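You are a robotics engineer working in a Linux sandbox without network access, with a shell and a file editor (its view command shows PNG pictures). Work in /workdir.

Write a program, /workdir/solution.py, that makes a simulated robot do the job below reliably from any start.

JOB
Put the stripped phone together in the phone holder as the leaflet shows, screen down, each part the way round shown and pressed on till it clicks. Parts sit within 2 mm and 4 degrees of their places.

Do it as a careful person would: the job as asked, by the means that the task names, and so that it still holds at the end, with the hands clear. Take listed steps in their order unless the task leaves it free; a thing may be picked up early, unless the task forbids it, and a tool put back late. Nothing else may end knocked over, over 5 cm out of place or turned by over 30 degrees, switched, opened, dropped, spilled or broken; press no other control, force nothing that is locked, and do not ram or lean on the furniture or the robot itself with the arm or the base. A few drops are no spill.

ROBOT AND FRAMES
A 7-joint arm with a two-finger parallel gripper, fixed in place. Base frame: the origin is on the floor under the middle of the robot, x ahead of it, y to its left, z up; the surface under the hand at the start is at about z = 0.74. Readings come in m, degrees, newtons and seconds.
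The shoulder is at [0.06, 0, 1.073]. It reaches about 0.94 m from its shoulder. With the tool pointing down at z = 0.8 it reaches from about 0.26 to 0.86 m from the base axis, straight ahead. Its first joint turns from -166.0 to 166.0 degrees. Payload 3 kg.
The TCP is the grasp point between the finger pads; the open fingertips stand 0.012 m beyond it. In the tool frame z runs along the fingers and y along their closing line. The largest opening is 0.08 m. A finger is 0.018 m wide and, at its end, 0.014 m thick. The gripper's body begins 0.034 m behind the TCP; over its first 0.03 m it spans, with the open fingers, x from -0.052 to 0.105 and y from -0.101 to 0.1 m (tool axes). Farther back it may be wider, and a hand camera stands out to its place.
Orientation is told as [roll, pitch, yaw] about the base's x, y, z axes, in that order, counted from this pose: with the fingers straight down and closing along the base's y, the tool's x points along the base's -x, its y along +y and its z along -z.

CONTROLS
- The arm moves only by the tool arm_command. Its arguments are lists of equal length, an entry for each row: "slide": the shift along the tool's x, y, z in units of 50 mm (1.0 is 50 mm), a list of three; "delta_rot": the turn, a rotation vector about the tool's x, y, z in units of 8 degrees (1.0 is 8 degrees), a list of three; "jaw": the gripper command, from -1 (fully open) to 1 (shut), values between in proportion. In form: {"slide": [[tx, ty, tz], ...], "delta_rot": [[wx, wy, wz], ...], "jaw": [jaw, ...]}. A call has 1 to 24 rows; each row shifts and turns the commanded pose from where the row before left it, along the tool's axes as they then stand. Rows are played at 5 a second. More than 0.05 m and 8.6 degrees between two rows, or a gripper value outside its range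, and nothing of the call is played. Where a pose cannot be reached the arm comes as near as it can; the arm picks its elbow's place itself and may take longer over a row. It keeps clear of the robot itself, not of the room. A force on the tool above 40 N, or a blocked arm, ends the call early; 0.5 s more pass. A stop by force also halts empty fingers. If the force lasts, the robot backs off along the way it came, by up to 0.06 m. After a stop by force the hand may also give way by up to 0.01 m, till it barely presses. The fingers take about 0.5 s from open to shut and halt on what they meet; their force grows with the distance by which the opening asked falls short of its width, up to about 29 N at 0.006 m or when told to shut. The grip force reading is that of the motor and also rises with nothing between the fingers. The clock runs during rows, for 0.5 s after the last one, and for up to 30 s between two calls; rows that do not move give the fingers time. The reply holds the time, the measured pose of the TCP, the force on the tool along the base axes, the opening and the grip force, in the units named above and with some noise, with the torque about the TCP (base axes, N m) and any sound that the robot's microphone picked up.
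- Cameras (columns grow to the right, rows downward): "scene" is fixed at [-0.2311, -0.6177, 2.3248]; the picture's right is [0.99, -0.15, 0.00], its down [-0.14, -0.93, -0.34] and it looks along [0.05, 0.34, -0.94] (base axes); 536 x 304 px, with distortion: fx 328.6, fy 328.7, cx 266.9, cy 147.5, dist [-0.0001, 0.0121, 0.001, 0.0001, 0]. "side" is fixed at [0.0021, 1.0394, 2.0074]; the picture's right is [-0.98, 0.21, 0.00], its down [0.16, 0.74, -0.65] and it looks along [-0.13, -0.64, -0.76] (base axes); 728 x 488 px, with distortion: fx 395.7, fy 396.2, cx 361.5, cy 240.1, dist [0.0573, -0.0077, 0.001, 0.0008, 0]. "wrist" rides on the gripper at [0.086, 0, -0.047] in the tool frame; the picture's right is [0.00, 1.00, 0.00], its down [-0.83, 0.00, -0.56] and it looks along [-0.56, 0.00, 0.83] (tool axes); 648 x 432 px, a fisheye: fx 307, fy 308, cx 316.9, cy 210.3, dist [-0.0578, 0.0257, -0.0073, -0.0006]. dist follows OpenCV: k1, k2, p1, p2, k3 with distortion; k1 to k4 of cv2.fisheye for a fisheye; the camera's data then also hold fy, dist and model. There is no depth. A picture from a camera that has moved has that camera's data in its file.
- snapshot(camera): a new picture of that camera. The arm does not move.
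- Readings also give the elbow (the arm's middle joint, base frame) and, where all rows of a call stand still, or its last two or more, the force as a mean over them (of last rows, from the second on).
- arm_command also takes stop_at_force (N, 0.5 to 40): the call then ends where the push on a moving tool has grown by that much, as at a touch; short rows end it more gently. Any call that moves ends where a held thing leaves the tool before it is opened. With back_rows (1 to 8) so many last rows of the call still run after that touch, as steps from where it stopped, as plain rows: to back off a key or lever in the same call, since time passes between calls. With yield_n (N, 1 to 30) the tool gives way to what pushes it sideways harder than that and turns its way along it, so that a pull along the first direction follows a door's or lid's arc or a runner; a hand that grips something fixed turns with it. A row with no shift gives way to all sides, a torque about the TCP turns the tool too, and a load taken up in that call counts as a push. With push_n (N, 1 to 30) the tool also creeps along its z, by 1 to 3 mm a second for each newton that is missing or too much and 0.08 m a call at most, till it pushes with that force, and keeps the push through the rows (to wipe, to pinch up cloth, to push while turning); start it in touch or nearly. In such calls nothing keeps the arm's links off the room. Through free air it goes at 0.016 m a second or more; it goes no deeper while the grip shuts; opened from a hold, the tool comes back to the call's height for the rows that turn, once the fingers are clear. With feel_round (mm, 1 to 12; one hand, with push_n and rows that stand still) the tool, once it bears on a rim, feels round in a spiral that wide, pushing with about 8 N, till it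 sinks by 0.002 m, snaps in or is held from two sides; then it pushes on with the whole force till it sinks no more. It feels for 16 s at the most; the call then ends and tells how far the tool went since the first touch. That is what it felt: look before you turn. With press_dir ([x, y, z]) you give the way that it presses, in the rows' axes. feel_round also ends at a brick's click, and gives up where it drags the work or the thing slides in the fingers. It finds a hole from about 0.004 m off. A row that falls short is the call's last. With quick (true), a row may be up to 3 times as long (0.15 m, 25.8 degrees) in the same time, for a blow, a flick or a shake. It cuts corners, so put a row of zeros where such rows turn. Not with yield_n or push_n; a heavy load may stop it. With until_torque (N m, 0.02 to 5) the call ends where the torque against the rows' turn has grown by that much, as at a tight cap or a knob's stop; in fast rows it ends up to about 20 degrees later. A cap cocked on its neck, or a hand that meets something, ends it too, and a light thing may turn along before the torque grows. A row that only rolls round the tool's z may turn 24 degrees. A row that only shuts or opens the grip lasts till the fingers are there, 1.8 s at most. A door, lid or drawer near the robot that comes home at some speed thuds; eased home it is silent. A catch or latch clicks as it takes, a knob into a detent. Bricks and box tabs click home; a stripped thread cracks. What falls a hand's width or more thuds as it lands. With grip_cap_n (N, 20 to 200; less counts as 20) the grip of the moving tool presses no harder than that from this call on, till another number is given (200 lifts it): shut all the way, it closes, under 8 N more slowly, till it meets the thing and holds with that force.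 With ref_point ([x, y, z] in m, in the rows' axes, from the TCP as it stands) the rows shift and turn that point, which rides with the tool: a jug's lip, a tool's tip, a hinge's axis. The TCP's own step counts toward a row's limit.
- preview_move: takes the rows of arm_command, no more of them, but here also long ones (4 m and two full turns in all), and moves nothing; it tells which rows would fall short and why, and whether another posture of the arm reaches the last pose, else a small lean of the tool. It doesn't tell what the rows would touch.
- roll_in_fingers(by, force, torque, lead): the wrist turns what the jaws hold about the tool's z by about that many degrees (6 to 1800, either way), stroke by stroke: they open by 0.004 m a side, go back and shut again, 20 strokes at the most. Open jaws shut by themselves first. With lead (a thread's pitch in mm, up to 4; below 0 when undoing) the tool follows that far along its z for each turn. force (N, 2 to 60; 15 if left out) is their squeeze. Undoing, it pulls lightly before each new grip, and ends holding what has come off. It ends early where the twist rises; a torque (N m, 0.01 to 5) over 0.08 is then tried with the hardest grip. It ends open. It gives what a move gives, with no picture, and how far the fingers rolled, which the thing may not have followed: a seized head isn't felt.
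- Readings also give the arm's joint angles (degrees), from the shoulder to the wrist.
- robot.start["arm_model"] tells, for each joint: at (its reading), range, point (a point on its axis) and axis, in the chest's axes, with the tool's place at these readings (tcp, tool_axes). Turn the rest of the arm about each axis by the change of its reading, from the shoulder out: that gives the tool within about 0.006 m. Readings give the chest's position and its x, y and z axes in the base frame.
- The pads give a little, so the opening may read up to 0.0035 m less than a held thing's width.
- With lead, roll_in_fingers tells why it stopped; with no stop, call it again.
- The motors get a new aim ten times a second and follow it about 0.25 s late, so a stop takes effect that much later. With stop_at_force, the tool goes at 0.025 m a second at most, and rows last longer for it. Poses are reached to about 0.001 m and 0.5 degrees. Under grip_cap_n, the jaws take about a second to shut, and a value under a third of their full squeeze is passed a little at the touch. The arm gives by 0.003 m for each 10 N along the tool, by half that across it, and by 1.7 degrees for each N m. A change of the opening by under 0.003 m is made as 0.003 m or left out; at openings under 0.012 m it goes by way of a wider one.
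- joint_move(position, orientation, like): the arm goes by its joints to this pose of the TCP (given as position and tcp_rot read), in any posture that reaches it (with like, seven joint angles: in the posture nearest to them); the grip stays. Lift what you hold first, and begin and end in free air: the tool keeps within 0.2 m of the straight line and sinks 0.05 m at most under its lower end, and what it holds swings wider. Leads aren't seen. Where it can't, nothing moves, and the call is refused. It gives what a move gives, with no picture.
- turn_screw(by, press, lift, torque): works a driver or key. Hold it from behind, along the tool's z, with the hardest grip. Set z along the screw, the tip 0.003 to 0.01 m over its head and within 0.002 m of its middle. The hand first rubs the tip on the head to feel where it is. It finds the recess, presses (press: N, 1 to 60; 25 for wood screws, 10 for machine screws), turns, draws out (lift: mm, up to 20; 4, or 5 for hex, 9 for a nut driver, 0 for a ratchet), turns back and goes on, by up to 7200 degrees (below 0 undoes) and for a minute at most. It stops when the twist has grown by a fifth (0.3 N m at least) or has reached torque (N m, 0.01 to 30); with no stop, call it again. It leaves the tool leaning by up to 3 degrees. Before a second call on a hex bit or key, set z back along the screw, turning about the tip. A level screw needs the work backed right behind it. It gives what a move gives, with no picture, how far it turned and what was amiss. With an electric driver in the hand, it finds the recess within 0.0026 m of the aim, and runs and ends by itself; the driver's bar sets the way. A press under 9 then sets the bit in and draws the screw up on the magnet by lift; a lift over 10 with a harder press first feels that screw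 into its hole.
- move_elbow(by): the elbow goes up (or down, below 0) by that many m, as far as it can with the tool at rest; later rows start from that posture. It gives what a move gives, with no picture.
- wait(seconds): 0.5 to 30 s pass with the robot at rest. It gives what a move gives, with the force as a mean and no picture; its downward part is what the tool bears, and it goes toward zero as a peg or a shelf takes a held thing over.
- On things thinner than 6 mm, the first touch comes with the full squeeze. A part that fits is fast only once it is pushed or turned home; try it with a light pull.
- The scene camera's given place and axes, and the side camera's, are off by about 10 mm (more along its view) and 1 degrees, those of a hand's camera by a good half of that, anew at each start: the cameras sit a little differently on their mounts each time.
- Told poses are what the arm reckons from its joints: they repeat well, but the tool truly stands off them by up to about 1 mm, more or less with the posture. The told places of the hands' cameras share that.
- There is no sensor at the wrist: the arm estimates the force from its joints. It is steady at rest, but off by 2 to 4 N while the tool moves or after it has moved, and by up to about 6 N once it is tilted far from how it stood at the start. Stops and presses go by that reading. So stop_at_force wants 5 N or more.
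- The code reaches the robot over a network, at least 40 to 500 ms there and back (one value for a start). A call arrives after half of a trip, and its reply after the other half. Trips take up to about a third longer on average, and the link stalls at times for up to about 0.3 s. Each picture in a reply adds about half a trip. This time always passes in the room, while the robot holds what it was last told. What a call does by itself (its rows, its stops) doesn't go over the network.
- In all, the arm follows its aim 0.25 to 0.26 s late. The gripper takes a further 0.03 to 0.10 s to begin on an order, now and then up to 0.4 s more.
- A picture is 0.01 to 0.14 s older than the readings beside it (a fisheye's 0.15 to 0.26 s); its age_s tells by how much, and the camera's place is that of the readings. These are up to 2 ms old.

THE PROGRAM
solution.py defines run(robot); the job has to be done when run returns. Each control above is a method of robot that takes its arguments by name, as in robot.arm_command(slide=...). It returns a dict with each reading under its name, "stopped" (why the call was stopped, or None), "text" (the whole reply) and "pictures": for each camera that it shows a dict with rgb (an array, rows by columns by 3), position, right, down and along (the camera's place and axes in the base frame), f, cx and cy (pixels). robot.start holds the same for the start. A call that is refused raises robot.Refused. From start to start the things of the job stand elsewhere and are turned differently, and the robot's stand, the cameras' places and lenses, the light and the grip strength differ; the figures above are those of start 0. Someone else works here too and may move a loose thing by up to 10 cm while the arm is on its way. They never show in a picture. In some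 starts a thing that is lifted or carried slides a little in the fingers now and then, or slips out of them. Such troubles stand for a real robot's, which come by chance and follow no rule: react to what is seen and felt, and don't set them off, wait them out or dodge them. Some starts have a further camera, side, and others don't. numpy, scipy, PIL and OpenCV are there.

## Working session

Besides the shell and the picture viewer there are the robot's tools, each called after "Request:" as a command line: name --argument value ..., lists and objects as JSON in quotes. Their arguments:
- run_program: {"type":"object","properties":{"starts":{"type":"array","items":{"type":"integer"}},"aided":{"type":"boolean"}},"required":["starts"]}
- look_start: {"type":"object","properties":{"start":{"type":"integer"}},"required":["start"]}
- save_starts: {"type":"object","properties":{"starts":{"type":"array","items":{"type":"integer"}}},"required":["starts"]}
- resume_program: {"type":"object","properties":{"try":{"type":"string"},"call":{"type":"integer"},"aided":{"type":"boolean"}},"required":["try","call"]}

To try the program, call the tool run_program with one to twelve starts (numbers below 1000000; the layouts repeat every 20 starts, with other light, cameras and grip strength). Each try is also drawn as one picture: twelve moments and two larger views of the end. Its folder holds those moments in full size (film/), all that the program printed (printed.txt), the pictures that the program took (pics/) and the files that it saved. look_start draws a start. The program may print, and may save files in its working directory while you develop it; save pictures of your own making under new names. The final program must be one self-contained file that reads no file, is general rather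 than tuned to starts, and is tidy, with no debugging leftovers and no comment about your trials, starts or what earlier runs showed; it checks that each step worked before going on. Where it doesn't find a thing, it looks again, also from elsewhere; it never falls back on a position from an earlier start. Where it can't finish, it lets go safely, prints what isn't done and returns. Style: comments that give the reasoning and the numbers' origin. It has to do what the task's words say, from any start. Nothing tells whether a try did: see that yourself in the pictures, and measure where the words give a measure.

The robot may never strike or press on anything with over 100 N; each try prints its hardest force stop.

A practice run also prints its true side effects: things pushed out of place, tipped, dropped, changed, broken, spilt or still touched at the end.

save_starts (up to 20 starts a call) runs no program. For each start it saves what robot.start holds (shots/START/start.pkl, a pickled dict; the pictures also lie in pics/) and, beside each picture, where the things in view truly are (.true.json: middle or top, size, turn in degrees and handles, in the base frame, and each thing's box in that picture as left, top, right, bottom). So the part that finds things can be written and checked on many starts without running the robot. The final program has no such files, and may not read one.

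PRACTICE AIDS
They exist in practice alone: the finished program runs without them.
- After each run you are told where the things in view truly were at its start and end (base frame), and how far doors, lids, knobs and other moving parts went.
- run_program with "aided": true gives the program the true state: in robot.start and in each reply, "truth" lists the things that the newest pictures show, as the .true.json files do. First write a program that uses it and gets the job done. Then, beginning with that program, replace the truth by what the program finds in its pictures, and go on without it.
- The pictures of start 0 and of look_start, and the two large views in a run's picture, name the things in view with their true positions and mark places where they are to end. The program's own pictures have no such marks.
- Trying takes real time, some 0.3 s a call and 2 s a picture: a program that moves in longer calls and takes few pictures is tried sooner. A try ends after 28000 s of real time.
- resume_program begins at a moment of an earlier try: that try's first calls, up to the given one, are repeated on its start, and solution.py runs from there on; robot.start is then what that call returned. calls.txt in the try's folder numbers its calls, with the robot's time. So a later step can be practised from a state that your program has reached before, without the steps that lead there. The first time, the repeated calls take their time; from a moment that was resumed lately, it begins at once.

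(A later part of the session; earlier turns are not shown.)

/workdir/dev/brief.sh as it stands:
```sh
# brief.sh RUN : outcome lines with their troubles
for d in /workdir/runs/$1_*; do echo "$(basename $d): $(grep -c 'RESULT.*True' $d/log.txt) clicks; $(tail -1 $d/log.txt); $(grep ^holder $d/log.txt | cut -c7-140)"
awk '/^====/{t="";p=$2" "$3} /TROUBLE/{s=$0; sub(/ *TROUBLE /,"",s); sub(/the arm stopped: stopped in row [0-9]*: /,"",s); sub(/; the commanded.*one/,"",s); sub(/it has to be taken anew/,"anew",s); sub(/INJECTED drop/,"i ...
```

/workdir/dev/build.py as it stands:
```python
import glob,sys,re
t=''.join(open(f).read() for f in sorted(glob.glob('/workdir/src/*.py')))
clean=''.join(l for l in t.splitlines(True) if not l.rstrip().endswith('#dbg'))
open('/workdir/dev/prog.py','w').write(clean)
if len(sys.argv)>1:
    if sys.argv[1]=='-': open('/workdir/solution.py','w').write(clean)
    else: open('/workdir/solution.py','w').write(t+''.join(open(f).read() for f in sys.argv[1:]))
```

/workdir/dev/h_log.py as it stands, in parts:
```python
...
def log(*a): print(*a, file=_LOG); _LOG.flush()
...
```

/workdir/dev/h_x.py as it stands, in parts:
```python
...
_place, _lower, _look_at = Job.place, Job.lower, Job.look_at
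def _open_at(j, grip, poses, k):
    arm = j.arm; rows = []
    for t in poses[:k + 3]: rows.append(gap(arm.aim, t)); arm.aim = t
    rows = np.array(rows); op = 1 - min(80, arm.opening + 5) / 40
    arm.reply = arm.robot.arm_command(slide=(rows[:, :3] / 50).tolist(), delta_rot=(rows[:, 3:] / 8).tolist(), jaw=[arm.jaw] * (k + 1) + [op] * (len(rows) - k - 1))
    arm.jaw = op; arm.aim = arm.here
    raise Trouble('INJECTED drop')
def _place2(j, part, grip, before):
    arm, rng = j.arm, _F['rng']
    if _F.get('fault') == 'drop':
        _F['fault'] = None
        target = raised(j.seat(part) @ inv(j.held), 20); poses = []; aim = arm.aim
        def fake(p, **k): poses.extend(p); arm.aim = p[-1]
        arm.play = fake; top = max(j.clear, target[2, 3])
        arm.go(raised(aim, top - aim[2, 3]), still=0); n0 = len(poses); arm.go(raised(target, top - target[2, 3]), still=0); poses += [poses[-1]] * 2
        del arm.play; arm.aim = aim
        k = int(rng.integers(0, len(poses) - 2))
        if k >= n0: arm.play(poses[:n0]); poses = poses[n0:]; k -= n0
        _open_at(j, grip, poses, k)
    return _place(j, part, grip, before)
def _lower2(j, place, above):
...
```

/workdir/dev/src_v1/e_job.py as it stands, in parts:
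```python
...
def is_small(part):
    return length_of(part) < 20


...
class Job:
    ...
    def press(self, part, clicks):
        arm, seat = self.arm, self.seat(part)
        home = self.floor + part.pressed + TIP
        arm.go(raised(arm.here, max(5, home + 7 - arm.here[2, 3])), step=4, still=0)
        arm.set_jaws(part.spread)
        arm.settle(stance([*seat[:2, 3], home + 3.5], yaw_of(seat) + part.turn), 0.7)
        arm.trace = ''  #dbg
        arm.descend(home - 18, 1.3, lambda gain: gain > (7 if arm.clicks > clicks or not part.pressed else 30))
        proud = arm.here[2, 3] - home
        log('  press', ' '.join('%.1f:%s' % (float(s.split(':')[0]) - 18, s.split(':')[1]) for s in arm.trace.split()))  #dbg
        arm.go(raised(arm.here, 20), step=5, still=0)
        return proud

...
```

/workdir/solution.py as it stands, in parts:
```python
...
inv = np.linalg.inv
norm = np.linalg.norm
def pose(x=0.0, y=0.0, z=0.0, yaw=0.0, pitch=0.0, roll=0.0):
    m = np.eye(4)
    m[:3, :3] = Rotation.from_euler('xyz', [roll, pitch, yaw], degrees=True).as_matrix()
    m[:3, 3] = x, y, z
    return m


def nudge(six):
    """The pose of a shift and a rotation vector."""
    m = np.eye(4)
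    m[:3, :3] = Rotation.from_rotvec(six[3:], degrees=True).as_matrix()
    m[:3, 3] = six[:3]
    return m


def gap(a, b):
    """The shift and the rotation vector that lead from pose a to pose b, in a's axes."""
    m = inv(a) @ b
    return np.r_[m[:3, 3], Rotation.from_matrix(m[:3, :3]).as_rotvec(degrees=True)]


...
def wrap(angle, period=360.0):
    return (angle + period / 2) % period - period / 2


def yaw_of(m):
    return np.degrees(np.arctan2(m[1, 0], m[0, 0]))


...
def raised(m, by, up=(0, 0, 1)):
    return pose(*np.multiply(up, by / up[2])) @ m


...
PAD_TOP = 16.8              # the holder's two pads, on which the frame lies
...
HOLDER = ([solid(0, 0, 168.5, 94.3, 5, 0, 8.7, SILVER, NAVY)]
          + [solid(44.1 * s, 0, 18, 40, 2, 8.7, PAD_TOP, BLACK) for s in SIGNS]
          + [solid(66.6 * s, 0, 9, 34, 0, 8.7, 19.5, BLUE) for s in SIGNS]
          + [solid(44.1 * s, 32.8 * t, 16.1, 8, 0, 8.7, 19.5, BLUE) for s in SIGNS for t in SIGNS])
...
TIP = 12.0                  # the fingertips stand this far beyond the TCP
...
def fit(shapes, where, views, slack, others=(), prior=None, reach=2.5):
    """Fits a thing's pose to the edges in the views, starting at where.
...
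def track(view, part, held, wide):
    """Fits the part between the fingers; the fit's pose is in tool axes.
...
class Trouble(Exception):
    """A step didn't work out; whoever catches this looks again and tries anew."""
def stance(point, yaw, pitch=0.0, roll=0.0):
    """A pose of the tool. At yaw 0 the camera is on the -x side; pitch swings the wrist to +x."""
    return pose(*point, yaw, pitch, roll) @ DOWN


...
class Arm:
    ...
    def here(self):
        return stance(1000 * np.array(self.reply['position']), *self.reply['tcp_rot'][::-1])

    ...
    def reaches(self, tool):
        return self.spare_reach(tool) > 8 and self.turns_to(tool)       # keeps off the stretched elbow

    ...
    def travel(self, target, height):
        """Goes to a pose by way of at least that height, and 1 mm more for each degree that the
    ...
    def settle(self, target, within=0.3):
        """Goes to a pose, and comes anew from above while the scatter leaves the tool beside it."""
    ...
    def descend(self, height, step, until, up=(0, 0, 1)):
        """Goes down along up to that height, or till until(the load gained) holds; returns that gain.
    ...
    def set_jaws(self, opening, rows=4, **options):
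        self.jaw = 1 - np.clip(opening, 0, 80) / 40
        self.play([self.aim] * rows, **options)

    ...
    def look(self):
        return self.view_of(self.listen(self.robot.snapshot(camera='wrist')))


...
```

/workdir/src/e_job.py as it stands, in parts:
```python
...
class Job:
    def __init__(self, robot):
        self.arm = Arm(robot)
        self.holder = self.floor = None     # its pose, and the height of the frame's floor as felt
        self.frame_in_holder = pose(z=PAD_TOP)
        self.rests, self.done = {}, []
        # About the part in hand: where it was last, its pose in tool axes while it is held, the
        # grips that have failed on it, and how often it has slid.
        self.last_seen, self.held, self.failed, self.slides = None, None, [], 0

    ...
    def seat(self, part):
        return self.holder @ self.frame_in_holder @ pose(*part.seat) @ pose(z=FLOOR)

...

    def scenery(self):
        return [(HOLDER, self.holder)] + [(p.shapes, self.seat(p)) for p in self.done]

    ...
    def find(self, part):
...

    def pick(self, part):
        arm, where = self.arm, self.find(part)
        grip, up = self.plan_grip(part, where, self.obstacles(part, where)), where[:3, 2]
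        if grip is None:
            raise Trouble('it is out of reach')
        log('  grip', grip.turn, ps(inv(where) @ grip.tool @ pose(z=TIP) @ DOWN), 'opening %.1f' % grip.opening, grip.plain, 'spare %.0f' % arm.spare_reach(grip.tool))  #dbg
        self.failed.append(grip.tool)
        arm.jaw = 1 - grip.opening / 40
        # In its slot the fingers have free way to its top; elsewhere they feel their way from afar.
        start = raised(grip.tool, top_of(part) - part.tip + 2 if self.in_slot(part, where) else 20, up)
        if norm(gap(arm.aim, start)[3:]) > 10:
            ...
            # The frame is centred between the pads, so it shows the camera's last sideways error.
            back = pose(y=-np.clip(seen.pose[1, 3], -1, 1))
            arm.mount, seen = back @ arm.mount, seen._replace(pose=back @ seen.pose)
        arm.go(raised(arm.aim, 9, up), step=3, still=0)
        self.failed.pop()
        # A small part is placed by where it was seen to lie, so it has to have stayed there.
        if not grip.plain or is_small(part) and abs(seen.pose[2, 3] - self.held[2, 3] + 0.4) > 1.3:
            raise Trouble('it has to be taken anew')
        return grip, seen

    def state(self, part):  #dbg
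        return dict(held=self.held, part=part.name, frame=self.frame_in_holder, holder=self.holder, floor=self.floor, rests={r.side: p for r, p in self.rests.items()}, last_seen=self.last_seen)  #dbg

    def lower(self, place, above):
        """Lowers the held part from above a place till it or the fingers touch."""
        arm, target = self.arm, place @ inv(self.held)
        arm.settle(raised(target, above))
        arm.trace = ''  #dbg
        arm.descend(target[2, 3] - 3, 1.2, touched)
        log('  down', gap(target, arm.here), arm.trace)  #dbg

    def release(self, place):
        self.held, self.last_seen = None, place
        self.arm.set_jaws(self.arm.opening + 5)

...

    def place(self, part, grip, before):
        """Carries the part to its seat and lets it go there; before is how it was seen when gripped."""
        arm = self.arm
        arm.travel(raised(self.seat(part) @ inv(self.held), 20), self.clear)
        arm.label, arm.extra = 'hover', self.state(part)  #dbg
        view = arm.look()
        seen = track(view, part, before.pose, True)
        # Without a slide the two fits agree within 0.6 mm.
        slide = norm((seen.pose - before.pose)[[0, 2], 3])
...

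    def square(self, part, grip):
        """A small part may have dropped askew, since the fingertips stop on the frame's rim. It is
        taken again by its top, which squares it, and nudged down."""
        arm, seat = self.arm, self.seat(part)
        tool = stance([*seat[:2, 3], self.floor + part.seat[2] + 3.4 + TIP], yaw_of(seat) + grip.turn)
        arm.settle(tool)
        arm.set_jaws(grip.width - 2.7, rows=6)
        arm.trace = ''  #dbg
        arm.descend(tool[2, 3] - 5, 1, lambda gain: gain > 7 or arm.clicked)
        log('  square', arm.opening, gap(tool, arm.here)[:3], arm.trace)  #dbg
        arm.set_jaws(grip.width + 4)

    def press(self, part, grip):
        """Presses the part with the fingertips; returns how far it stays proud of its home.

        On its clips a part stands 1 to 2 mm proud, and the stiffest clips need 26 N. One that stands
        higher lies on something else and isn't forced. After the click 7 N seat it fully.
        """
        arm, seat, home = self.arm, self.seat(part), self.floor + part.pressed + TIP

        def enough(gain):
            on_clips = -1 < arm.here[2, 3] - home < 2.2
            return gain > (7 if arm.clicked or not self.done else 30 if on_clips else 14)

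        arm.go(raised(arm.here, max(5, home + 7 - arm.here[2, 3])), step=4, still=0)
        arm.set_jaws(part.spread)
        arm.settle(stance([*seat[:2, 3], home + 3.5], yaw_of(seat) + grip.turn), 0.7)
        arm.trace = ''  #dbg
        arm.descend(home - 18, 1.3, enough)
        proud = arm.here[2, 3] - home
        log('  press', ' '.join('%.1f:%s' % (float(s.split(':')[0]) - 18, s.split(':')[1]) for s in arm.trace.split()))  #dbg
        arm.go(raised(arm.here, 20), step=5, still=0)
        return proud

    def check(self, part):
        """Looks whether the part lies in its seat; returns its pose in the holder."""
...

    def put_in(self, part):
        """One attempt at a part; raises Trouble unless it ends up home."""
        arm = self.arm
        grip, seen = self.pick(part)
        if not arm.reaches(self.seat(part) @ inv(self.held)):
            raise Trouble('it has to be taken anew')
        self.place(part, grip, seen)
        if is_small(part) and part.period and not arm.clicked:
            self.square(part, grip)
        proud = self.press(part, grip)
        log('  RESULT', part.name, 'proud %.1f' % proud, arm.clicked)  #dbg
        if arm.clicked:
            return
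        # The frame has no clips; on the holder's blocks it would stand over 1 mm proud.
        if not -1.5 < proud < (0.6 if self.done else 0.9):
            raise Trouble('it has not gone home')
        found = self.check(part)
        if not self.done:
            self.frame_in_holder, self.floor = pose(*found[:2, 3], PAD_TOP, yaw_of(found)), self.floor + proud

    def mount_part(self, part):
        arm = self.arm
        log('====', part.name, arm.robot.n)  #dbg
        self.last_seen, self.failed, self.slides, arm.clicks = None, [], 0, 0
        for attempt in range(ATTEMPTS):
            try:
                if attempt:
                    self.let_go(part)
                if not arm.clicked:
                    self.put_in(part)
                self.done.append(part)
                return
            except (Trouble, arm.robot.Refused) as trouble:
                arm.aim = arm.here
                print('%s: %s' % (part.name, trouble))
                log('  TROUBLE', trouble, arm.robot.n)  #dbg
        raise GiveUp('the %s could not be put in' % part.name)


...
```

Request:
run_program --starts '[3,4,5,6]' --aided true

```text
start 3: the program ran to its end; ended at 4694 s after 2843 calls; force stops 0; side effects: none; picture: runs/029_start3/film.png
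truly, at the start (base frame, m): phone frame middle [0.569, 0.145, 0.754], turned -44.0 degrees; coin motor middle [0.235, 0.478, 0.753], turned -35.0 degrees; grilled earpiece middle [0.269, 0.454, 0.753], turned -35.0 degrees; headphone module middle [0.304, 0.43, 0.753], turned -35.0 degrees; phone main board middle [0.297, 0.535, 0.753], turned -35.0 degrees; square camera middle [0.338, 0.406, 0.754], turned -35.0 degrees; narrow charging board middle [0.366, 0.486, 0.753], turned -35.0 degrees; inner cover middle [0.353, 0.608, 0.753], turned -35.0 degrees; long loudspeaker middle [0.419, 0.562, 0.754], turned -35.0 degrees; flat battery middle [0.634, 0.211, 0.754], turned -44.0 degrees; phone back shell middle [0.698, 0.277, 0.755], turned -44.0 degrees; large parts rest middle [0.634, 0.211, 0.749], turned -44.0 degrees
truly, at the end (base frame, m): phone frame middle [0.504, 0.385, 0.76], turned -45.0 degrees; coin motor middle [0.416, 0.434, 0.746], turned -35.0 degrees; headphone module middle [0.456, 0.447, 0.753], turned -117.0 degrees; phone main board middle [0.482, 0.406, 0.762], turned -45.0 degrees; square camera middle [0.356, 0.437, 0.747], turned -1.0 degrees; narrow charging board middle [0.541, 0.347, 0.763], turned -46.0 degrees; inner cover middle [0.473, 0.413, 0.764], turned -45.0 degrees; long loudspeaker middle [0.542, 0.347, 0.764], turned -45.0 degrees; flat battery middle [0.515, 0.374, 0.763], turned -45.0 degrees; phone back shell middle [0.505, 0.385, 0.768], turned -46.0 degrees; large parts rest middle [0.634, 0.211, 0.749], turned -44.0 degrees; phone leaflet middle [0.727, 0.522, 0.873], turned -44.0 degrees; small parts rest middle [0.351, 0.53, 0.748], turned -34.0 degrees; small plug middle [0.224, 0.628, 0.744], turned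 -45.0 degrees; worn thumb stick middle [0.844, 0.144, 0.753], turned -45.0 degrees

start 4: the program ran to its end; ended at 5549 s after 3047 calls; force stops 0; side effects: none; picture: runs/029_start4/film.png
truly, at the start (base frame, m): phone frame middle [0.58, 0.124, 0.754], turned -54.0 degrees; coin motor middle [0.227, 0.443, 0.753], turned -33.0 degrees; grilled earpiece middle [0.262, 0.42, 0.753], turned -33.0 degrees; headphone module middle [0.297, 0.397, 0.753], turned -33.0 degrees; phone main board middle [0.287, 0.502, 0.753], turned -33.0 degrees; square camera middle [0.332, 0.375, 0.754], turned -33.0 degrees; narrow charging board middle [0.358, 0.456, 0.753], turned -33.0 degrees; inner cover middle [0.341, 0.577, 0.753], turned -33.0 degrees; long loudspeaker middle [0.408, 0.533, 0.754], turned -33.0 degrees; flat battery middle [0.654, 0.178, 0.754], turned -54.0 degrees; phone back shell middle [0.729, 0.232, 0.755], turned -54.0 degrees; small parts rest middle [0.33, 0.486, 0.748], turned -33.0 degrees; charging lead middle [0.119, 0.593, 0.742]; small plug middle [0.224, 0.628, 0.744], turned -45.0 degrees
truly, at the end (base frame, m): phone frame middle [0.456, 0.281, 0.746], turned -49.0 degrees; grilled earpiece middle [0.391, 0.353, 0.742], turned -41.0 degrees; headphone module middle [0.433, 0.333, 0.751], turned -47.0 degrees; phone main board middle [0.498, 0.376, 0.751], turned -47.0 degrees; square camera middle [0.398, 0.368, 0.743], turned -24.0 degrees; narrow charging board middle [0.426, 0.321, 0.742], turned 54.0 degrees; inner cover middle [0.478, 0.411, 0.756], turned -44.0 degrees; long loudspeaker middle [0.54, 0.347, 0.756], turned -45.0 degrees; flat battery middle [0.518, 0.371, 0.758], turned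 -45.0 degrees; phone back shell middle [0.505, 0.385, 0.764], turned -45.0 degrees; small parts rest middle [0.33, 0.486, 0.748], turned -33.0 degrees; phone leaflet middle [0.695, 0.639, 0.873], turned -36.0 degrees; large parts rest middle [0.654, 0.178, 0.749], turned -54.0 degrees; small plug middle [0.224, 0.628, 0.744], turned -45.0 degrees; blue phone middle [0.294, 0.761, 0.769], turned -45.0 degrees; charging lead middle [0.119, 0.593, 0.742]

start 5: the program ran to its end; ended at 3217 s after 1605 calls; force stops 0; side effects: none; picture: runs/029_start5/film.png
truly, at the start (base frame, m): phone frame middle [0.542, 0.262, 0.754], turned -68.0 degrees; coin motor middle [0.234, 0.641, 0.753], turned -57.0 degrees; grilled earpiece middle [0.257, 0.606, 0.753], turned -57.0 degrees; headphone module middle [0.279, 0.571, 0.753], turned -57.0 degrees; phone main board middle [0.312, 0.671, 0.753], turned -57.0 degrees; square camera middle [0.302, 0.536, 0.754], turned -57.0 degrees; narrow charging board middle [0.359, 0.599, 0.753], turned -57.0 degrees; inner cover middle [0.392, 0.717, 0.753], turned -57.0 degrees; long loudspeaker middle [0.436, 0.649, 0.754], turned -57.0 degrees; flat battery middle [0.627, 0.297, 0.754], turned -68.0 degrees; phone back shell middle [0.712, 0.331, 0.755], turned -68.0 degrees; small parts rest middle [0.345, 0.638, 0.748], turned -57.0 degrees
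truly, at the end (base frame, m): phone frame middle [0.469, 0.49, 0.76], turned -45.0 degrees; headphone module middle [0.416, 0.553, 0.753], turned -30.0 degrees; phone main board middle [0.448, 0.512, 0.762], turned -45.0 degrees; square camera middle [0.387, 0.518, 0.752], turned -121.0 degrees; narrow charging board middle [0.506, 0.453, 0.763], turned -43.0 degrees; inner cover middle [0.442, 0.517, 0.765], turned -45.0 degrees; long loudspeaker middle [0.507, 0.453, 0.764], turned -45.0 degrees; flat battery middle [0.48, 0.479, 0.763], turned -45.0 degrees; phone back shell middle [0.469, 0.49, 0.764], turned -45.0 degrees; small parts rest middle [0.345, 0.638, 0.748], turned -57.0 degrees; large parts rest middle [0.627, 0.297, 0.749], turned -68.0 degrees; phone leaflet middle [0.699, 0.706, 0.873], turned -55.0 degrees; small plug middle [0.189, 0.734, 0.744], turned -45.0 degrees; worn thumb stick middle [0.808, 0.25, 0.753], turned -45.0 degrees

start 6: the program ran to its end; ended at 3052 s after 1560 calls; force stops 1, the hardest at 40 N; side effects: none; picture: runs/029_start6/film.png
truly, at the start (base frame, m): phone frame middle [0.458, 0.148, 0.754], turned -45.0 degrees; coin motor middle [0.16, 0.5, 0.753], turned -52.0 degrees; grilled earpiece middle [0.186, 0.467, 0.753], turned -52.0 degrees; headphone module middle [0.212, 0.434, 0.753], turned -52.0 degrees; phone main board middle [0.235, 0.537, 0.753], turned -52.0 degrees; square camera middle [0.238, 0.401, 0.754], turned -52.0 degrees; narrow charging board middle [0.288, 0.47, 0.753], turned -52.0 degrees; inner cover middle [0.31, 0.59, 0.753], turned -52.0 degrees; long loudspeaker middle [0.36, 0.527, 0.754], turned -52.0 degrees; flat battery middle [0.523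, 0.213, 0.754], turned -45.0 degrees; phone back shell middle [0.587, 0.279, 0.755], turned -45.0 degrees; small parts rest middle [0.271, 0.507, 0.748], turned -52.0 degrees; small plug middle [0.154, 0.628, 0.744], turned -45.0 degrees; charging lead middle [0.048, 0.593, 0.742]
truly, at the end (base frame, m): phone frame middle [0.434, 0.384, 0.76], turned -45.0 degrees; phone main board middle [0.412, 0.406, 0.762], turned -45.0 degrees; square camera middle [0.408, 0.409, 0.766], turned -48.0 degrees; narrow charging board middle [0.471, 0.347, 0.763], turned -44.0 degrees; inner cover middle [0.354, 0.481, 0.746], turned 134.0 degrees; long loudspeaker middle [0.471, 0.347, 0.764], turned -45.0 degrees; flat battery middle [0.487, 0.308, 0.756], turned -45.0 degrees; phone back shell middle [0.434, 0.384, 0.764], turned -45.0 degrees; large parts rest middle [0.523, 0.213, 0.749], turned -45.0 degrees; small parts rest middle [0.271, 0.506, 0.748], turned -52.0 degrees; phone leaflet middle [0.576, 0.649, 0.873], turned -37.0 degrees; small plug middle [0.154, 0.628, 0.744], turned -45.0 degrees; worn thumb stick middle [0.773, 0.144, 0.753], turned -45.0 degrees
```

```bash
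cd /workdir; bash dev/brief.sh 029
```

```text
029_start3: 5 clicks; calls 2843 time 4554;  [503.8 385.1 740.3 | -44.9 0.0 0.0] mount [-1.54 -0.23 -9.68 -0.23 -0.22 -0.22] 11 [0.43 0.3  0.61 0.22 0.16 0.05]
  frame            drop calls 29-150 ok  | inj 48 | anew 79
  headphone module drop calls 150-317 FAILED not found in the first overviews (-117.0, 90) | inj 179 | it is not between the fingers 204
  earpiece         drop calls 317-555 ok  | inj 334 | it is not between the fingers 370 | it is not between the fingers 435 | anew 484
  coin motor       drop calls 555-1435 FAILED the coin motor could not be put in (-35.0, 90) | inj 572 | it is not between the fingers 618 | the fingers do not get down beside it 656 | it is not between the fingers 678 | it is not between the fingers 698 | it is not between the fingers 721 | it is not between the fingers 887 | it is not between the fingers 1008 | the fingers do not get down beside it 1030 | it is not between the fingers 1145 | it is not between the fingers 1178 | it is not between the fingers 1282 | it is not between the fingers 1307 | the fingers do not get down beside it 1332 | the fingers do not get down beside it 1433
  main board       drop calls 1435-1490 ok  | inj 1449
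  camera           drop calls 1490-1598 FAILED not found in the first overviews (-1.0, 180)
  charging board   drop calls 1598-1672 ok  | inj 1613
  inner cover      miss calls 1672-1724 ok-unclicked (-45.0, 1)
  loudspeaker      drop calls 1724-1794 ok  | inj 1738
  battery          drop calls 1794-1871 ok  | inj 1811
  back shell       drop calls 1871-2842 FAILED the back shell could not be put in (-46.0, 4) | inj 1886 | anew 1925 | it has not gone home 1994 | it has slid in the fingers 2022 | it has not gone home 2080 | anew 2102 | it has not gone home 2169 | the fingers do not get down beside it 2244 | it has slid in the fingers 2294 | it has not gone home 2361 | it has not gone home 2435 | it has not gone home 2593 | it has not gone home 2756 | the fingers do not get down beside it 2796 | the fingers do not get down beside it 2840
029_start4: 1 clicks; calls 3047 time 5189;  [504.3 384.2 740.4 | -45.1 0.0 0.0] mount [ 2.3   3.29  3.11  0.07 -0.09  0.88] 11 [0.43 0.29 0.46 0.23 0.14 0.05]
  frame            drop calls 29-112 ok  | inj 49
  headphone module low  calls 112-195 ok  | inj 140
  earpiece         miss calls 195-766 FAILED the earpiece could not be put in (-47.0, 2) | it has not gone home 246 | it is not between the fingers 290 | anew 317 | the fingers do not get down beside it 358 | it is not between the fingers 382 | it is not between the fingers 414 | the fingers do not get down beside it 437 | the fingers do not get down beside it 469 | it is not between the fingers 512 | the fingers do not get down beside it 585 | the fingers do not get down beside it 663 | the fingers do not get down beside it 689 | the fingers do not get down beside it 713 | the fingers do not get down beside it 737 | anew 761
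  coin motor       drop calls 766-1519 FAILED the coin motor could not be put in (-44.0, 40) | inj 781 | anew 821 | it has slid in the fingers 864 | it is not between the fingers 947 | it is not between the fingers 967 | it is not between the fingers 986 | it is not between the fingers 1008 | it is not between the fingers 1029 | it is not between the fingers 1078 | it is not between the fingers 1210 | it is not between the fingers 1235 | it is not between the fingers 1258 | it is not between the fingers 1376 | it is not between the fingers 1400 | it is not between the fingers 1517
  main board       miss calls 1519-1902 FAILED not found in the first overviews (-47.0, 0) | it has not gone home 1562 | it is not between the fingers 1585 | anew 1613 | the held thing left the tool 1651 | it has not gone home 1707
  camera           drop calls 1902-2167 FAILED not found in the first overviews (-24.0, 0) | inj 1917 | it is not between the fingers 2019
  charging board   low  calls 2167-2350 FAILED not found in the first overviews (54.0, 0)
  inner cover      drop calls 2350-2553 FAILED not found in the first overviews (-44.0, 0) | inj 2365 | anew 2399 | it has not gone home 2469
  loudspeaker      drop calls 2553-2736 FAILED not found in the first overviews (-45.0, 0) | inj 2569 | it is not between the fingers 2597 | the fingers do not get down beside it 2626
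  battery          miss calls 2736-2961 FAILED not found in the first overviews (-45.0, 7) | it has not gone home 2788
  back shell       low  calls 2961-3046 ok-unclicked (-45.0, 0) | inj 2982
029_start5: 7 clicks; calls 1605 time 2806;  [468.6 490.4 740.6 | -45.0 0.0 0.0] mount [ -0.5    0.67 -12.01  -0.31   0.55  -0.62] 11 [0.3  0.33 0.29 0.22 0.25 0.11]
  frame            drop calls 29-154 ok  | inj 46 | anew 77
  headphone module drop calls 154-275 FAILED not found in the first overviews (-30.0, 90) | inj 178
  earpiece         miss calls 275-742 FAILED the earpiece could not be put in (-41.0, 0) | it has not gone home 332 | it is not between the fingers 369 | it is not between the fingers 427 | the fingers do not get down beside it 459 | the fingers do not get down beside it 480 | the fingers do not get down beside it 508 | the fingers do not get down beside it 529 | the fingers do not get down beside it 580 | the fingers do not get down beside it 599 | the fingers do not get down beside it 619 | it is not between the fingers 642 | the fingers do not get down beside it 664 | the fingers do not get down beside it 690 | the fingers do not get down beside it 712 | it is not between the fingers 740
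  coin motor       low  calls 742-807 ok  | inj 758
  main board       drop calls 807-900 ok  | inj 821 | it is no longer held 847
  camera           drop calls 900-1061 FAILED not found in the first overviews (-121.0, 180) | inj 917
  charging board   drop calls 1061-1301 ok  | inj 1078 | it has not gone home 1143 | it is not between the fingers 1169 | it is not between the fingers 1196 | anew 1227
  inner cover      drop calls 1301-1357 ok  | inj 1316
  loudspeaker      drop calls 1357-1430 ok  | inj 1373
  battery          drop calls 1430-1513 ok  | inj 1446
  back shell       miss calls 1513-1604 ok  | it has not gone home 1551
029_start6: 7 clicks; calls 1560 time 2763;  [433.5 384.3 740.3 | -45.0 0.0 0.0] mount [ -4.24   0.5  -15.49  -0.14   0.09   0.13] 11 [0.37 0.38 0.22 0.15 0.08 0.11]
  frame            miss calls 29-121 ok  | it has not gone home 74
  headphone module low  calls 121-196 ok  | inj 149
  earpiece         drop calls 196-288 ok  | inj 217
  coin motor       drop calls 288-343 ok  | inj 305
  main board       drop calls 343-415 ok  | inj 358
  camera           drop calls 415-561 FAILED not found in the first overviews (-50.0, 0) | inj 433
  charging board   low  calls 561-966 ok  | inj 584 | the held thing left the tool 620 | it is not between the fingers 660 | it has slid in the fingers 690 | the force on the tool passed its limit at 40 N (the readings | the held thing left the tool 732 | it is not between the fingers 764 | the held thing left the tool 790 | it has slid in the fingers 819 | the held thing left the tool 861 | it is not between the fingers 888 | the held thing left the tool 911
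  inner cover      drop calls 966-1067 FAILED not found in the first overviews (134.0, 180) | inj 980
  loudspeaker      drop calls 1067-1205 ok  | inj 1088 | anew 1138
  battery          drop calls 1205-1379 FAILED not found in the first overviews (-46.0, 34) | inj 1220
  back shell       drop calls 1379-1559 ok  | inj 1393 | it has slid in the fingers 1420 | it has not gone home 1488
```

```bash
cd /workdir; f() { awk "/==== $2/,/OUTCOME/" runs/029_start$1/log.txt | grep -v -e descent -e "  down" -e overview -e "holder at" | grep -E -v "truth" | cut -c1-150 | head -${3:-30}; }; g() { awk "/==== $2/,/OUTCOME/" runs/029_start$1/log.txt | grep -v -e descent -e "  down" -e overview -e "holder at" | awk "!/truth/ || /$3/" | cut -c1-140 | head -${4:-30}; }; g 4 earpiece "earpiece|frame" 42; echo; g 5 earpiece "earpiece|frame" 32
```

```text
==== earpiece 195
      truth phone frame [504, 384, 760] (-45.0, 0)
  inspect [-197.1 -145.5 10.5 | 11.5 0.0 0.0] ['0.91', '0.67']
  recognised ('[-197.0 -145.5 10.0 | 11.8 0.0 -0.0]', '0.88') 1.79
  grip 90 [-0.0 -0.0 -0.2 | 90.0 0.0 0.0] opening 16.1 True spare 327
  gripped 7.0 of 8.1, 22 N, load -0
      truth grilled earpiece [262, 420, 753] (-32.0, 2)
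  in hand [ 0.03  0.   -1.06] [-2.47 -2.61  0.02] 0.93
      truth grilled earpiece [467, 421, 783] (-44.0, 2)
  hover [ 0.02  0.   -0.06] [-0.4   1.45 -0.03] 0.96 opening 7.0
  INJECTED miss -4.0
      truth phone frame [504, 384, 761] (-45.0, 1)
      truth grilled earpiece [469, 425, 766] (-45.0, 2)
  bottom [-0.01  0.   -0.17] [-0.47  0.37 -0.01] 0.65
  square 6.8 [-0.49  0.2   0.3 ] 4.9:2 4.8:5 4.7:8 
  press 2.2:1 1.4:2 1.1:5 1.0:8 0.9:10 0.9:11 1.2:14 1.1:16 1.1:18 1.0:20 0.9:25 0.9:27 0.8:29 0.8:32
  RESULT earpiece proud 0.8 False
  TROUBLE it has not gone home 246
      truth phone frame [504, 384, 760] (-45.0, 0)
      truth grilled earpiece [469, 423, 764] (-45.0, 2)
  inspect [-53.1 0.2 20.5 | -0.0 0.0 0.0] ['0.28', '0.25']
  inspect [-196.9 -145.7 10.7 | 11.5 0.0 0.0] ['0.40', '0.37']
  inspect [-200.7 -150.6 10.7 | 39.2 0.0 0.0] ['0.48', '0.44']
  recognised None 0.81
  inspect [-152.1 -64.3 10.8 | 11.3 0.0 0.0] ['0.63', '0.63']
  inspect [-152.5 -61.6 10.8 | -75.3 0.0 0.0] ['0.65', '0.59']
  recognised ('[-154.0 -67.8 11.7 | 11.1 -0.1 0.0]', '0.60') 1.28
  again [-154.0 -67.9 11.7 | 11.3 -0.2 0.4] 0.47
  grip 180 [-9.0 -0.0 -0.1 | 180.0 25.0 0.0] opening 21.1 False spare 253
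  gripped 10.4 of 13.1, 0 N, load 2
  TROUBLE it is not between the fingers 290
  inspect [-153.7 -67.9 11.7 | 11.3 0.0 0.0] ['0.64', '0.64']
  inspect [-150.3 -70.8 11.7 | 101.3 0.0 0.0] ['0.63', '0.63']
  recognised ('[-150.1 -70.9 10.8 | 100.8 0.1 -0.0]', '0.61') 1.25
  again [-150.0 -70.9 10.8 | 100.7 0.6 -0.4] 0.50
  grip 180 [0.0 -0.0 -0.2 | 180.0 0.0 0.0] opening 21.1 False spare 267
  gripped 12.4 of 13.1, 19 N, load 1
  in hand [-0.03  0.04 -2.61] [ 4.3  -0.42  0.04] 0.34
  TROUBLE it has to be taken anew 317
  lay aside [-0.0 -105.0 0.0 | 0.0 0.0 0.0]
  inspect [-0.0 -105.0 0.0 | 0.0 0.0 0.0] ['0.59', '0.59']
  inspect [2.7 -103.1 0.0 | 83.1 0.0 0.0] ['0.71', '0.70']

==== earpiece 275
  inspect [-231.8 -68.4 10.8 | -11.8 0.0 0.0] ['0.93', '0.68']
  recognised ('[-231.9 -68.5 11.1 | -11.6 0.0 -0.0]', '0.84') 1.77
  grip 90 [-0.0 0.0 -0.2 | 90.0 0.0 0.0] opening 16.1 True spare 161
  gripped 6.8 of 8.1, 31 N, load -0
      truth grilled earpiece [256, 606, 753] (-56.0, 1)
  in hand [ 0.01 -0.   -0.37] [-3.02 -0.54  0.01] 0.99
      truth grilled earpiece [432, 528, 782] (-45.0, 1)
  hover [ 0.01 -0.   -0.01] [-1.39  0.01  0.  ] 0.98 opening 6.8
  INJECTED miss 3.6
      truth phone frame [469, 490, 761] (-45.0, 1)
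      truth grilled earpiece [429, 525, 765] (-45.0, 1)
  bottom [-0.01  0.08 -4.8 ] [ 0.43  0.16 -0.12] 0.87
  square 6.8 [-0.82  0.26  0.7 ] 4.5:1 4.5:2 4.4:4 4.4:6 4.3:8 
  press 2.3:1 1.9:3 1.7:4 1.6:7 1.5:8 1.3:10 1.3:11 1.1:13 1.0:17 0.9:19 0.9:22 0.9:21 0.9:22 0.8:26 0.7:31
  RESULT earpiece proud 0.7 False
  TROUBLE it has not gone home 332
      truth phone frame [468, 490, 760] (-45.0, 0)
      truth grilled earpiece [431, 528, 764] (-41.0, 0)
  inspect [-52.7 0.0 20.5 | 0.2 0.0 0.0] ['0.42', '0.38']
  recognised None 0.43
  inspect [-232.2 -68.2 11.0 | -11.8 0.0 0.0] ['0.46', '0.43']
  inspect [-237.3 -72.2 11.0 | 27.3 0.0 0.0] ['0.40', '0.38']
  recognised None 0.76
  inspect [-158.7 -11.8 10.8 | -12.0 0.0 0.0] ['0.60', '0.59']
  inspect [-157.7 -8.9 10.8 | -98.1 0.0 0.0] ['0.63', '0.63']
  recognised ('[-154.2 -14.3 25.0 | -12.2 -0.1 -0.1]', '0.52') 1.16
  again [-154.2 -14.3 24.9 | -11.9 -0.4 -0.6] 0.43
  grip 90 [-0.0 -0.0 -0.2 | 90.0 0.0 0.0] opening 16.1 True spare 142
  gripped 6.1 of 8.1, 0 N, load 1
  TROUBLE it is not between the fingers 369
  inspect [-153.8 -14.5 24.9 | -11.9 0.0 0.0] ['0.75', '0.75']
```

```bash
cd /workdir; grep -h -e "  bottom" -e "====" -e INJECTED runs/029_*/log.txt | awk '/====/{p=$2} /bottom/{$1=""; gsub(/\[|\]/,""); printf "%s %s %s %s; ", p, $1, $3, $7}'; echo; grep -c . runs/029_start3/calls.txt
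```

```text
frame 0.34 -0.27 0.65; earpiece -0.01 -0.13 0.57; main -0.05 0.01 0.72; charging 0.02 -0. 0.72; inner -0.08 0.04 0.93; loudspeaker -0.05 0.09 0.80; battery 0.11 -0.11 0.87; back -0.22 -0.2 0.88; back -0.09 -0.02 0.87; back -0.04 0. 0.90; back -0.09 -0.2 0.85; back -0.41 -0.25 0.86; back -0.36 -0.26 0.85; back -0.16 -0.04 0.88; frame 0.02 -0. 0.67; headphone 0.01 0.14 0.77; earpiece -0.01 -0.17 0.65; main 0.03 -0.06 0.82; main 0.22 -0.06 0.77; inner -0.01 0.01 0.86; battery 0.05 -0.09 0.87; back -0.07 -0. 0.92; frame 0.09 -0.1 0.66; earpiece -0.01 -4.8 0.87; coin -0.01 -0.14 0.92; main -0.16 0.05 0.75; charging -0.22 0.09 0.74; charging 0.23 -0.27 0.75; inner -0.03 0.01 0.87; loudspeaker -0.49 0.31 0.71; battery 0.08 -0.13 0.85; back 0.24 -0.21 0.83; back -0.08 0.04 0.89; frame -0.13 -0.09 0.67; frame 0.3 -0.38 0.60; headphone 0.03 0.29 0.73; earpiece -0. -0.2 0.61; coin -0.01 -0.1 0.93; main 0.17 -0.17 0.73; charging -0.63 0.35 0.76; loudspeaker -0.31 0.14 0.50; back 0.37 -0.24 0.84; back 0.03 0.02 0.80; 
2843
```

```bash
cd /workdir; cat > dev/sub.py <<'E'
def sub(p,*pairs):
    p='/workdir/src/'+p; t=open(p).read()
    for a,b in pairs:
        assert t.count(a)==1,(t.count(a),a)
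        t=t.replace(a,b)
    open(p,'w').write(t)
def between(p,a,b,new):
    p='/workdir/src/'+p; t=open(p).read(); i=t.index(a); j=t.index(b,i) if b else len(t)
    open(p,'w').write(t[:i]+new+t[j:])
E
cd dev; python - <<'E'
from sub import *
between('e_job.py','    def place(self','    def square(self','''    def watch(self, part, before):
        """Looks at the part in the fingers; raises Trouble if it is no longer as it was seen before."""
        view = self.arm.look()
        seen = track(view, part, before.pose, True)
        log('  watch', (seen.pose - before.pose)[:3, 3], gap(before.pose, seen.pose)[3:], '%.2f' % seen.support, 'opening %.1f' % self.arm.opening)  #dbg
        if not self.arm.grips:
            raise Trouble('it is no longer held')
        # Without a slide two fits agree within 0.7 mm. Should it slide again and again, the fit has to do.
        slide = norm((seen.pose - before.pose)[[0, 2], 3])
        if (slide > (0.9 if is_small(part) else 1.5) or seen.support < 0.4) and self.slides < 3:
            self.slides += 1
            raise Trouble('it has slid in the fingers')
        return view, seen

    def place(self, part, seen):
        """Carries the part to its seat and lets it go there; seen is its fit when it was gripped."""
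        arm = self.arm
        if not arm.reaches(self.seat(part) @ inv(self.held)):
            raise Trouble('it has to be taken anew')
        arm.travel(raised(self.seat(part) @ inv(self.held), 20), self.clear)
        arm.label, arm.extra = 'hover', self.state(part)  #dbg
        view, seen = self.watch(part, seen)
        lean = np.zeros(6)
        if not is_small(part) and seen.support > 0.45:
            # A lean of up to 3 degrees is within the fit's doubt, and the seat takes it out.
            lean[3:5] = np.clip(gap(self.held, seen.pose)[3:5], -3, 3)
            self.held = seen.pose

        # The arm's errors depend on its posture, so the holder is measured again from here.
        holder = fit(HOLDER, self.holder, [view], (1, 1, 0.5, 0, 0, 0.5), self.scenery()[1:] + [(part.shapes, view.tool @ self.held)], reach=5)
        log('  holder at hover', gap(self.holder, holder.pose), '%.2f' % holder.support)  #dbg
        if holder.support > 0.5:
            self.holder = holder.pose
        self.lower(self.seat(part) @ nudge(lean), 6)
        arm.label, arm.extra = 'bottom', self.state(part)  #dbg
        self.watch(part, seen)
        self.release(self.seat(part))

''')
between('e_job.py','    def put_in(self','    def mount_part(self','''    def put_in(self, part):
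        """One attempt at a part; raises Trouble unless it ends up home."""
        arm = self.arm
        # One that has slipped out right over its seat needs no more than the press.
        if self.pushed or self.last_seen is None or not self.over_seat(part, self.last_seen):
            where = self.find(part)
            if self.pushed or not self.over_seat(part, where):
                self.place(part, self.pick(part, where))
        self.last_seen, self.pushed = self.seat(part), True
        if is_small(part) and part.period and not arm.clicked:
            self.square(part)
        proud = self.press(part)
        log('  RESULT', part.name, 'proud %.1f' % proud, arm.clicked)  #dbg
        if arm.clicked:
            return
        # The frame has no clips; on the holder's blocks it would stand over 1 mm proud.
        if not -1.5 < proud < (0.6 if self.done else 0.9):
            raise Trouble('it has not gone home')
        found = self.check(part)
        if not self.done:
            self.frame_in_holder, self.floor = pose(*found[:2, 3], PAD_TOP, yaw_of(found)), self.floor + proud

''')
sub('e_job.py',
('''    def pick(self, part):
        arm, where = self.arm, self.find(part)
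''','''    def pick(self, part, where):
        """Grips the part and lifts it a little; returns its fit in the fingers."""
        arm, self.pushed = self.arm, False
'''),
("        return grip, seen\n","        return seen\n"),
('''    def scenery(self):''','''    def over_seat(self, part, where):
        off = gap(self.seat(part), where)
        return norm(off[:2]) < 2 and norm(off[3:5]) < 8 and (not part.period or abs(wrap(off[5], part.period)) < 5)

    def scenery(self):'''),
('''    def square(self, part, grip):''','''    def square(self, part):'''),
('''        arm, seat = self.arm, self.seat(part)
        tool = stance([*seat[:2, 3], self.floor + part.seat[2] + 3.4 + TIP], yaw_of(seat) + grip.turn)
        arm.settle(tool)
        arm.set_jaws(grip.width - 2.7, rows=6)
''','''        arm, seat, width = self.arm, self.seat(part), part.shapes[0].w
        tool = stance([*seat[:2, 3], self.floor + part.seat[2] + 3.4 + TIP], yaw_of(seat) + part.turn)
        if norm(gap(arm.aim, tool)) > 6:
            arm.jaw = 1 - (width + 6) / 40
            arm.travel(raised(tool, 6), tool[2, 3] + 12)
            arm.descend(tool[2, 3], 1.5, touched)
        else:
            arm.settle(tool)
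        arm.set_jaws(width - 2.7, rows=6)
'''),
("        arm.set_jaws(grip.width + 4)\n","        arm.set_jaws(width + 4)\n"),
("    def press(self, part, grip):","    def press(self, part):"),
("yaw_of(seat) + grip.turn), 0.7)","yaw_of(seat) + part.turn), 0.7)"),
("self.last_seen, self.failed, self.slides, arm.clicks = None, [], 0, 0","self.last_seen, self.failed, self.slides, self.pushed, arm.clicks = None, [], 0, False, 0"),
("        self.last_seen, self.held, self.failed, self.slides = None, None, [], 0","        self.last_seen, self.held, self.failed, self.slides, self.pushed = None, None, [], 0, False"),
)
E
cd ..; sed -i 's/def _place2(j, part, grip, before)/def _place2(j, part, before)/; s/_open_at(j, grip, poses, k)$/_open_at(j, None, poses, k)/; s/return _place(j, part, grip, before)/return _place(j, part, before)/' dev/h_x.py
python dev/build.py dev/h_log.py; python -c "import ast;ast.parse(open('solution.py').read())"
```

```text
(no output)
```

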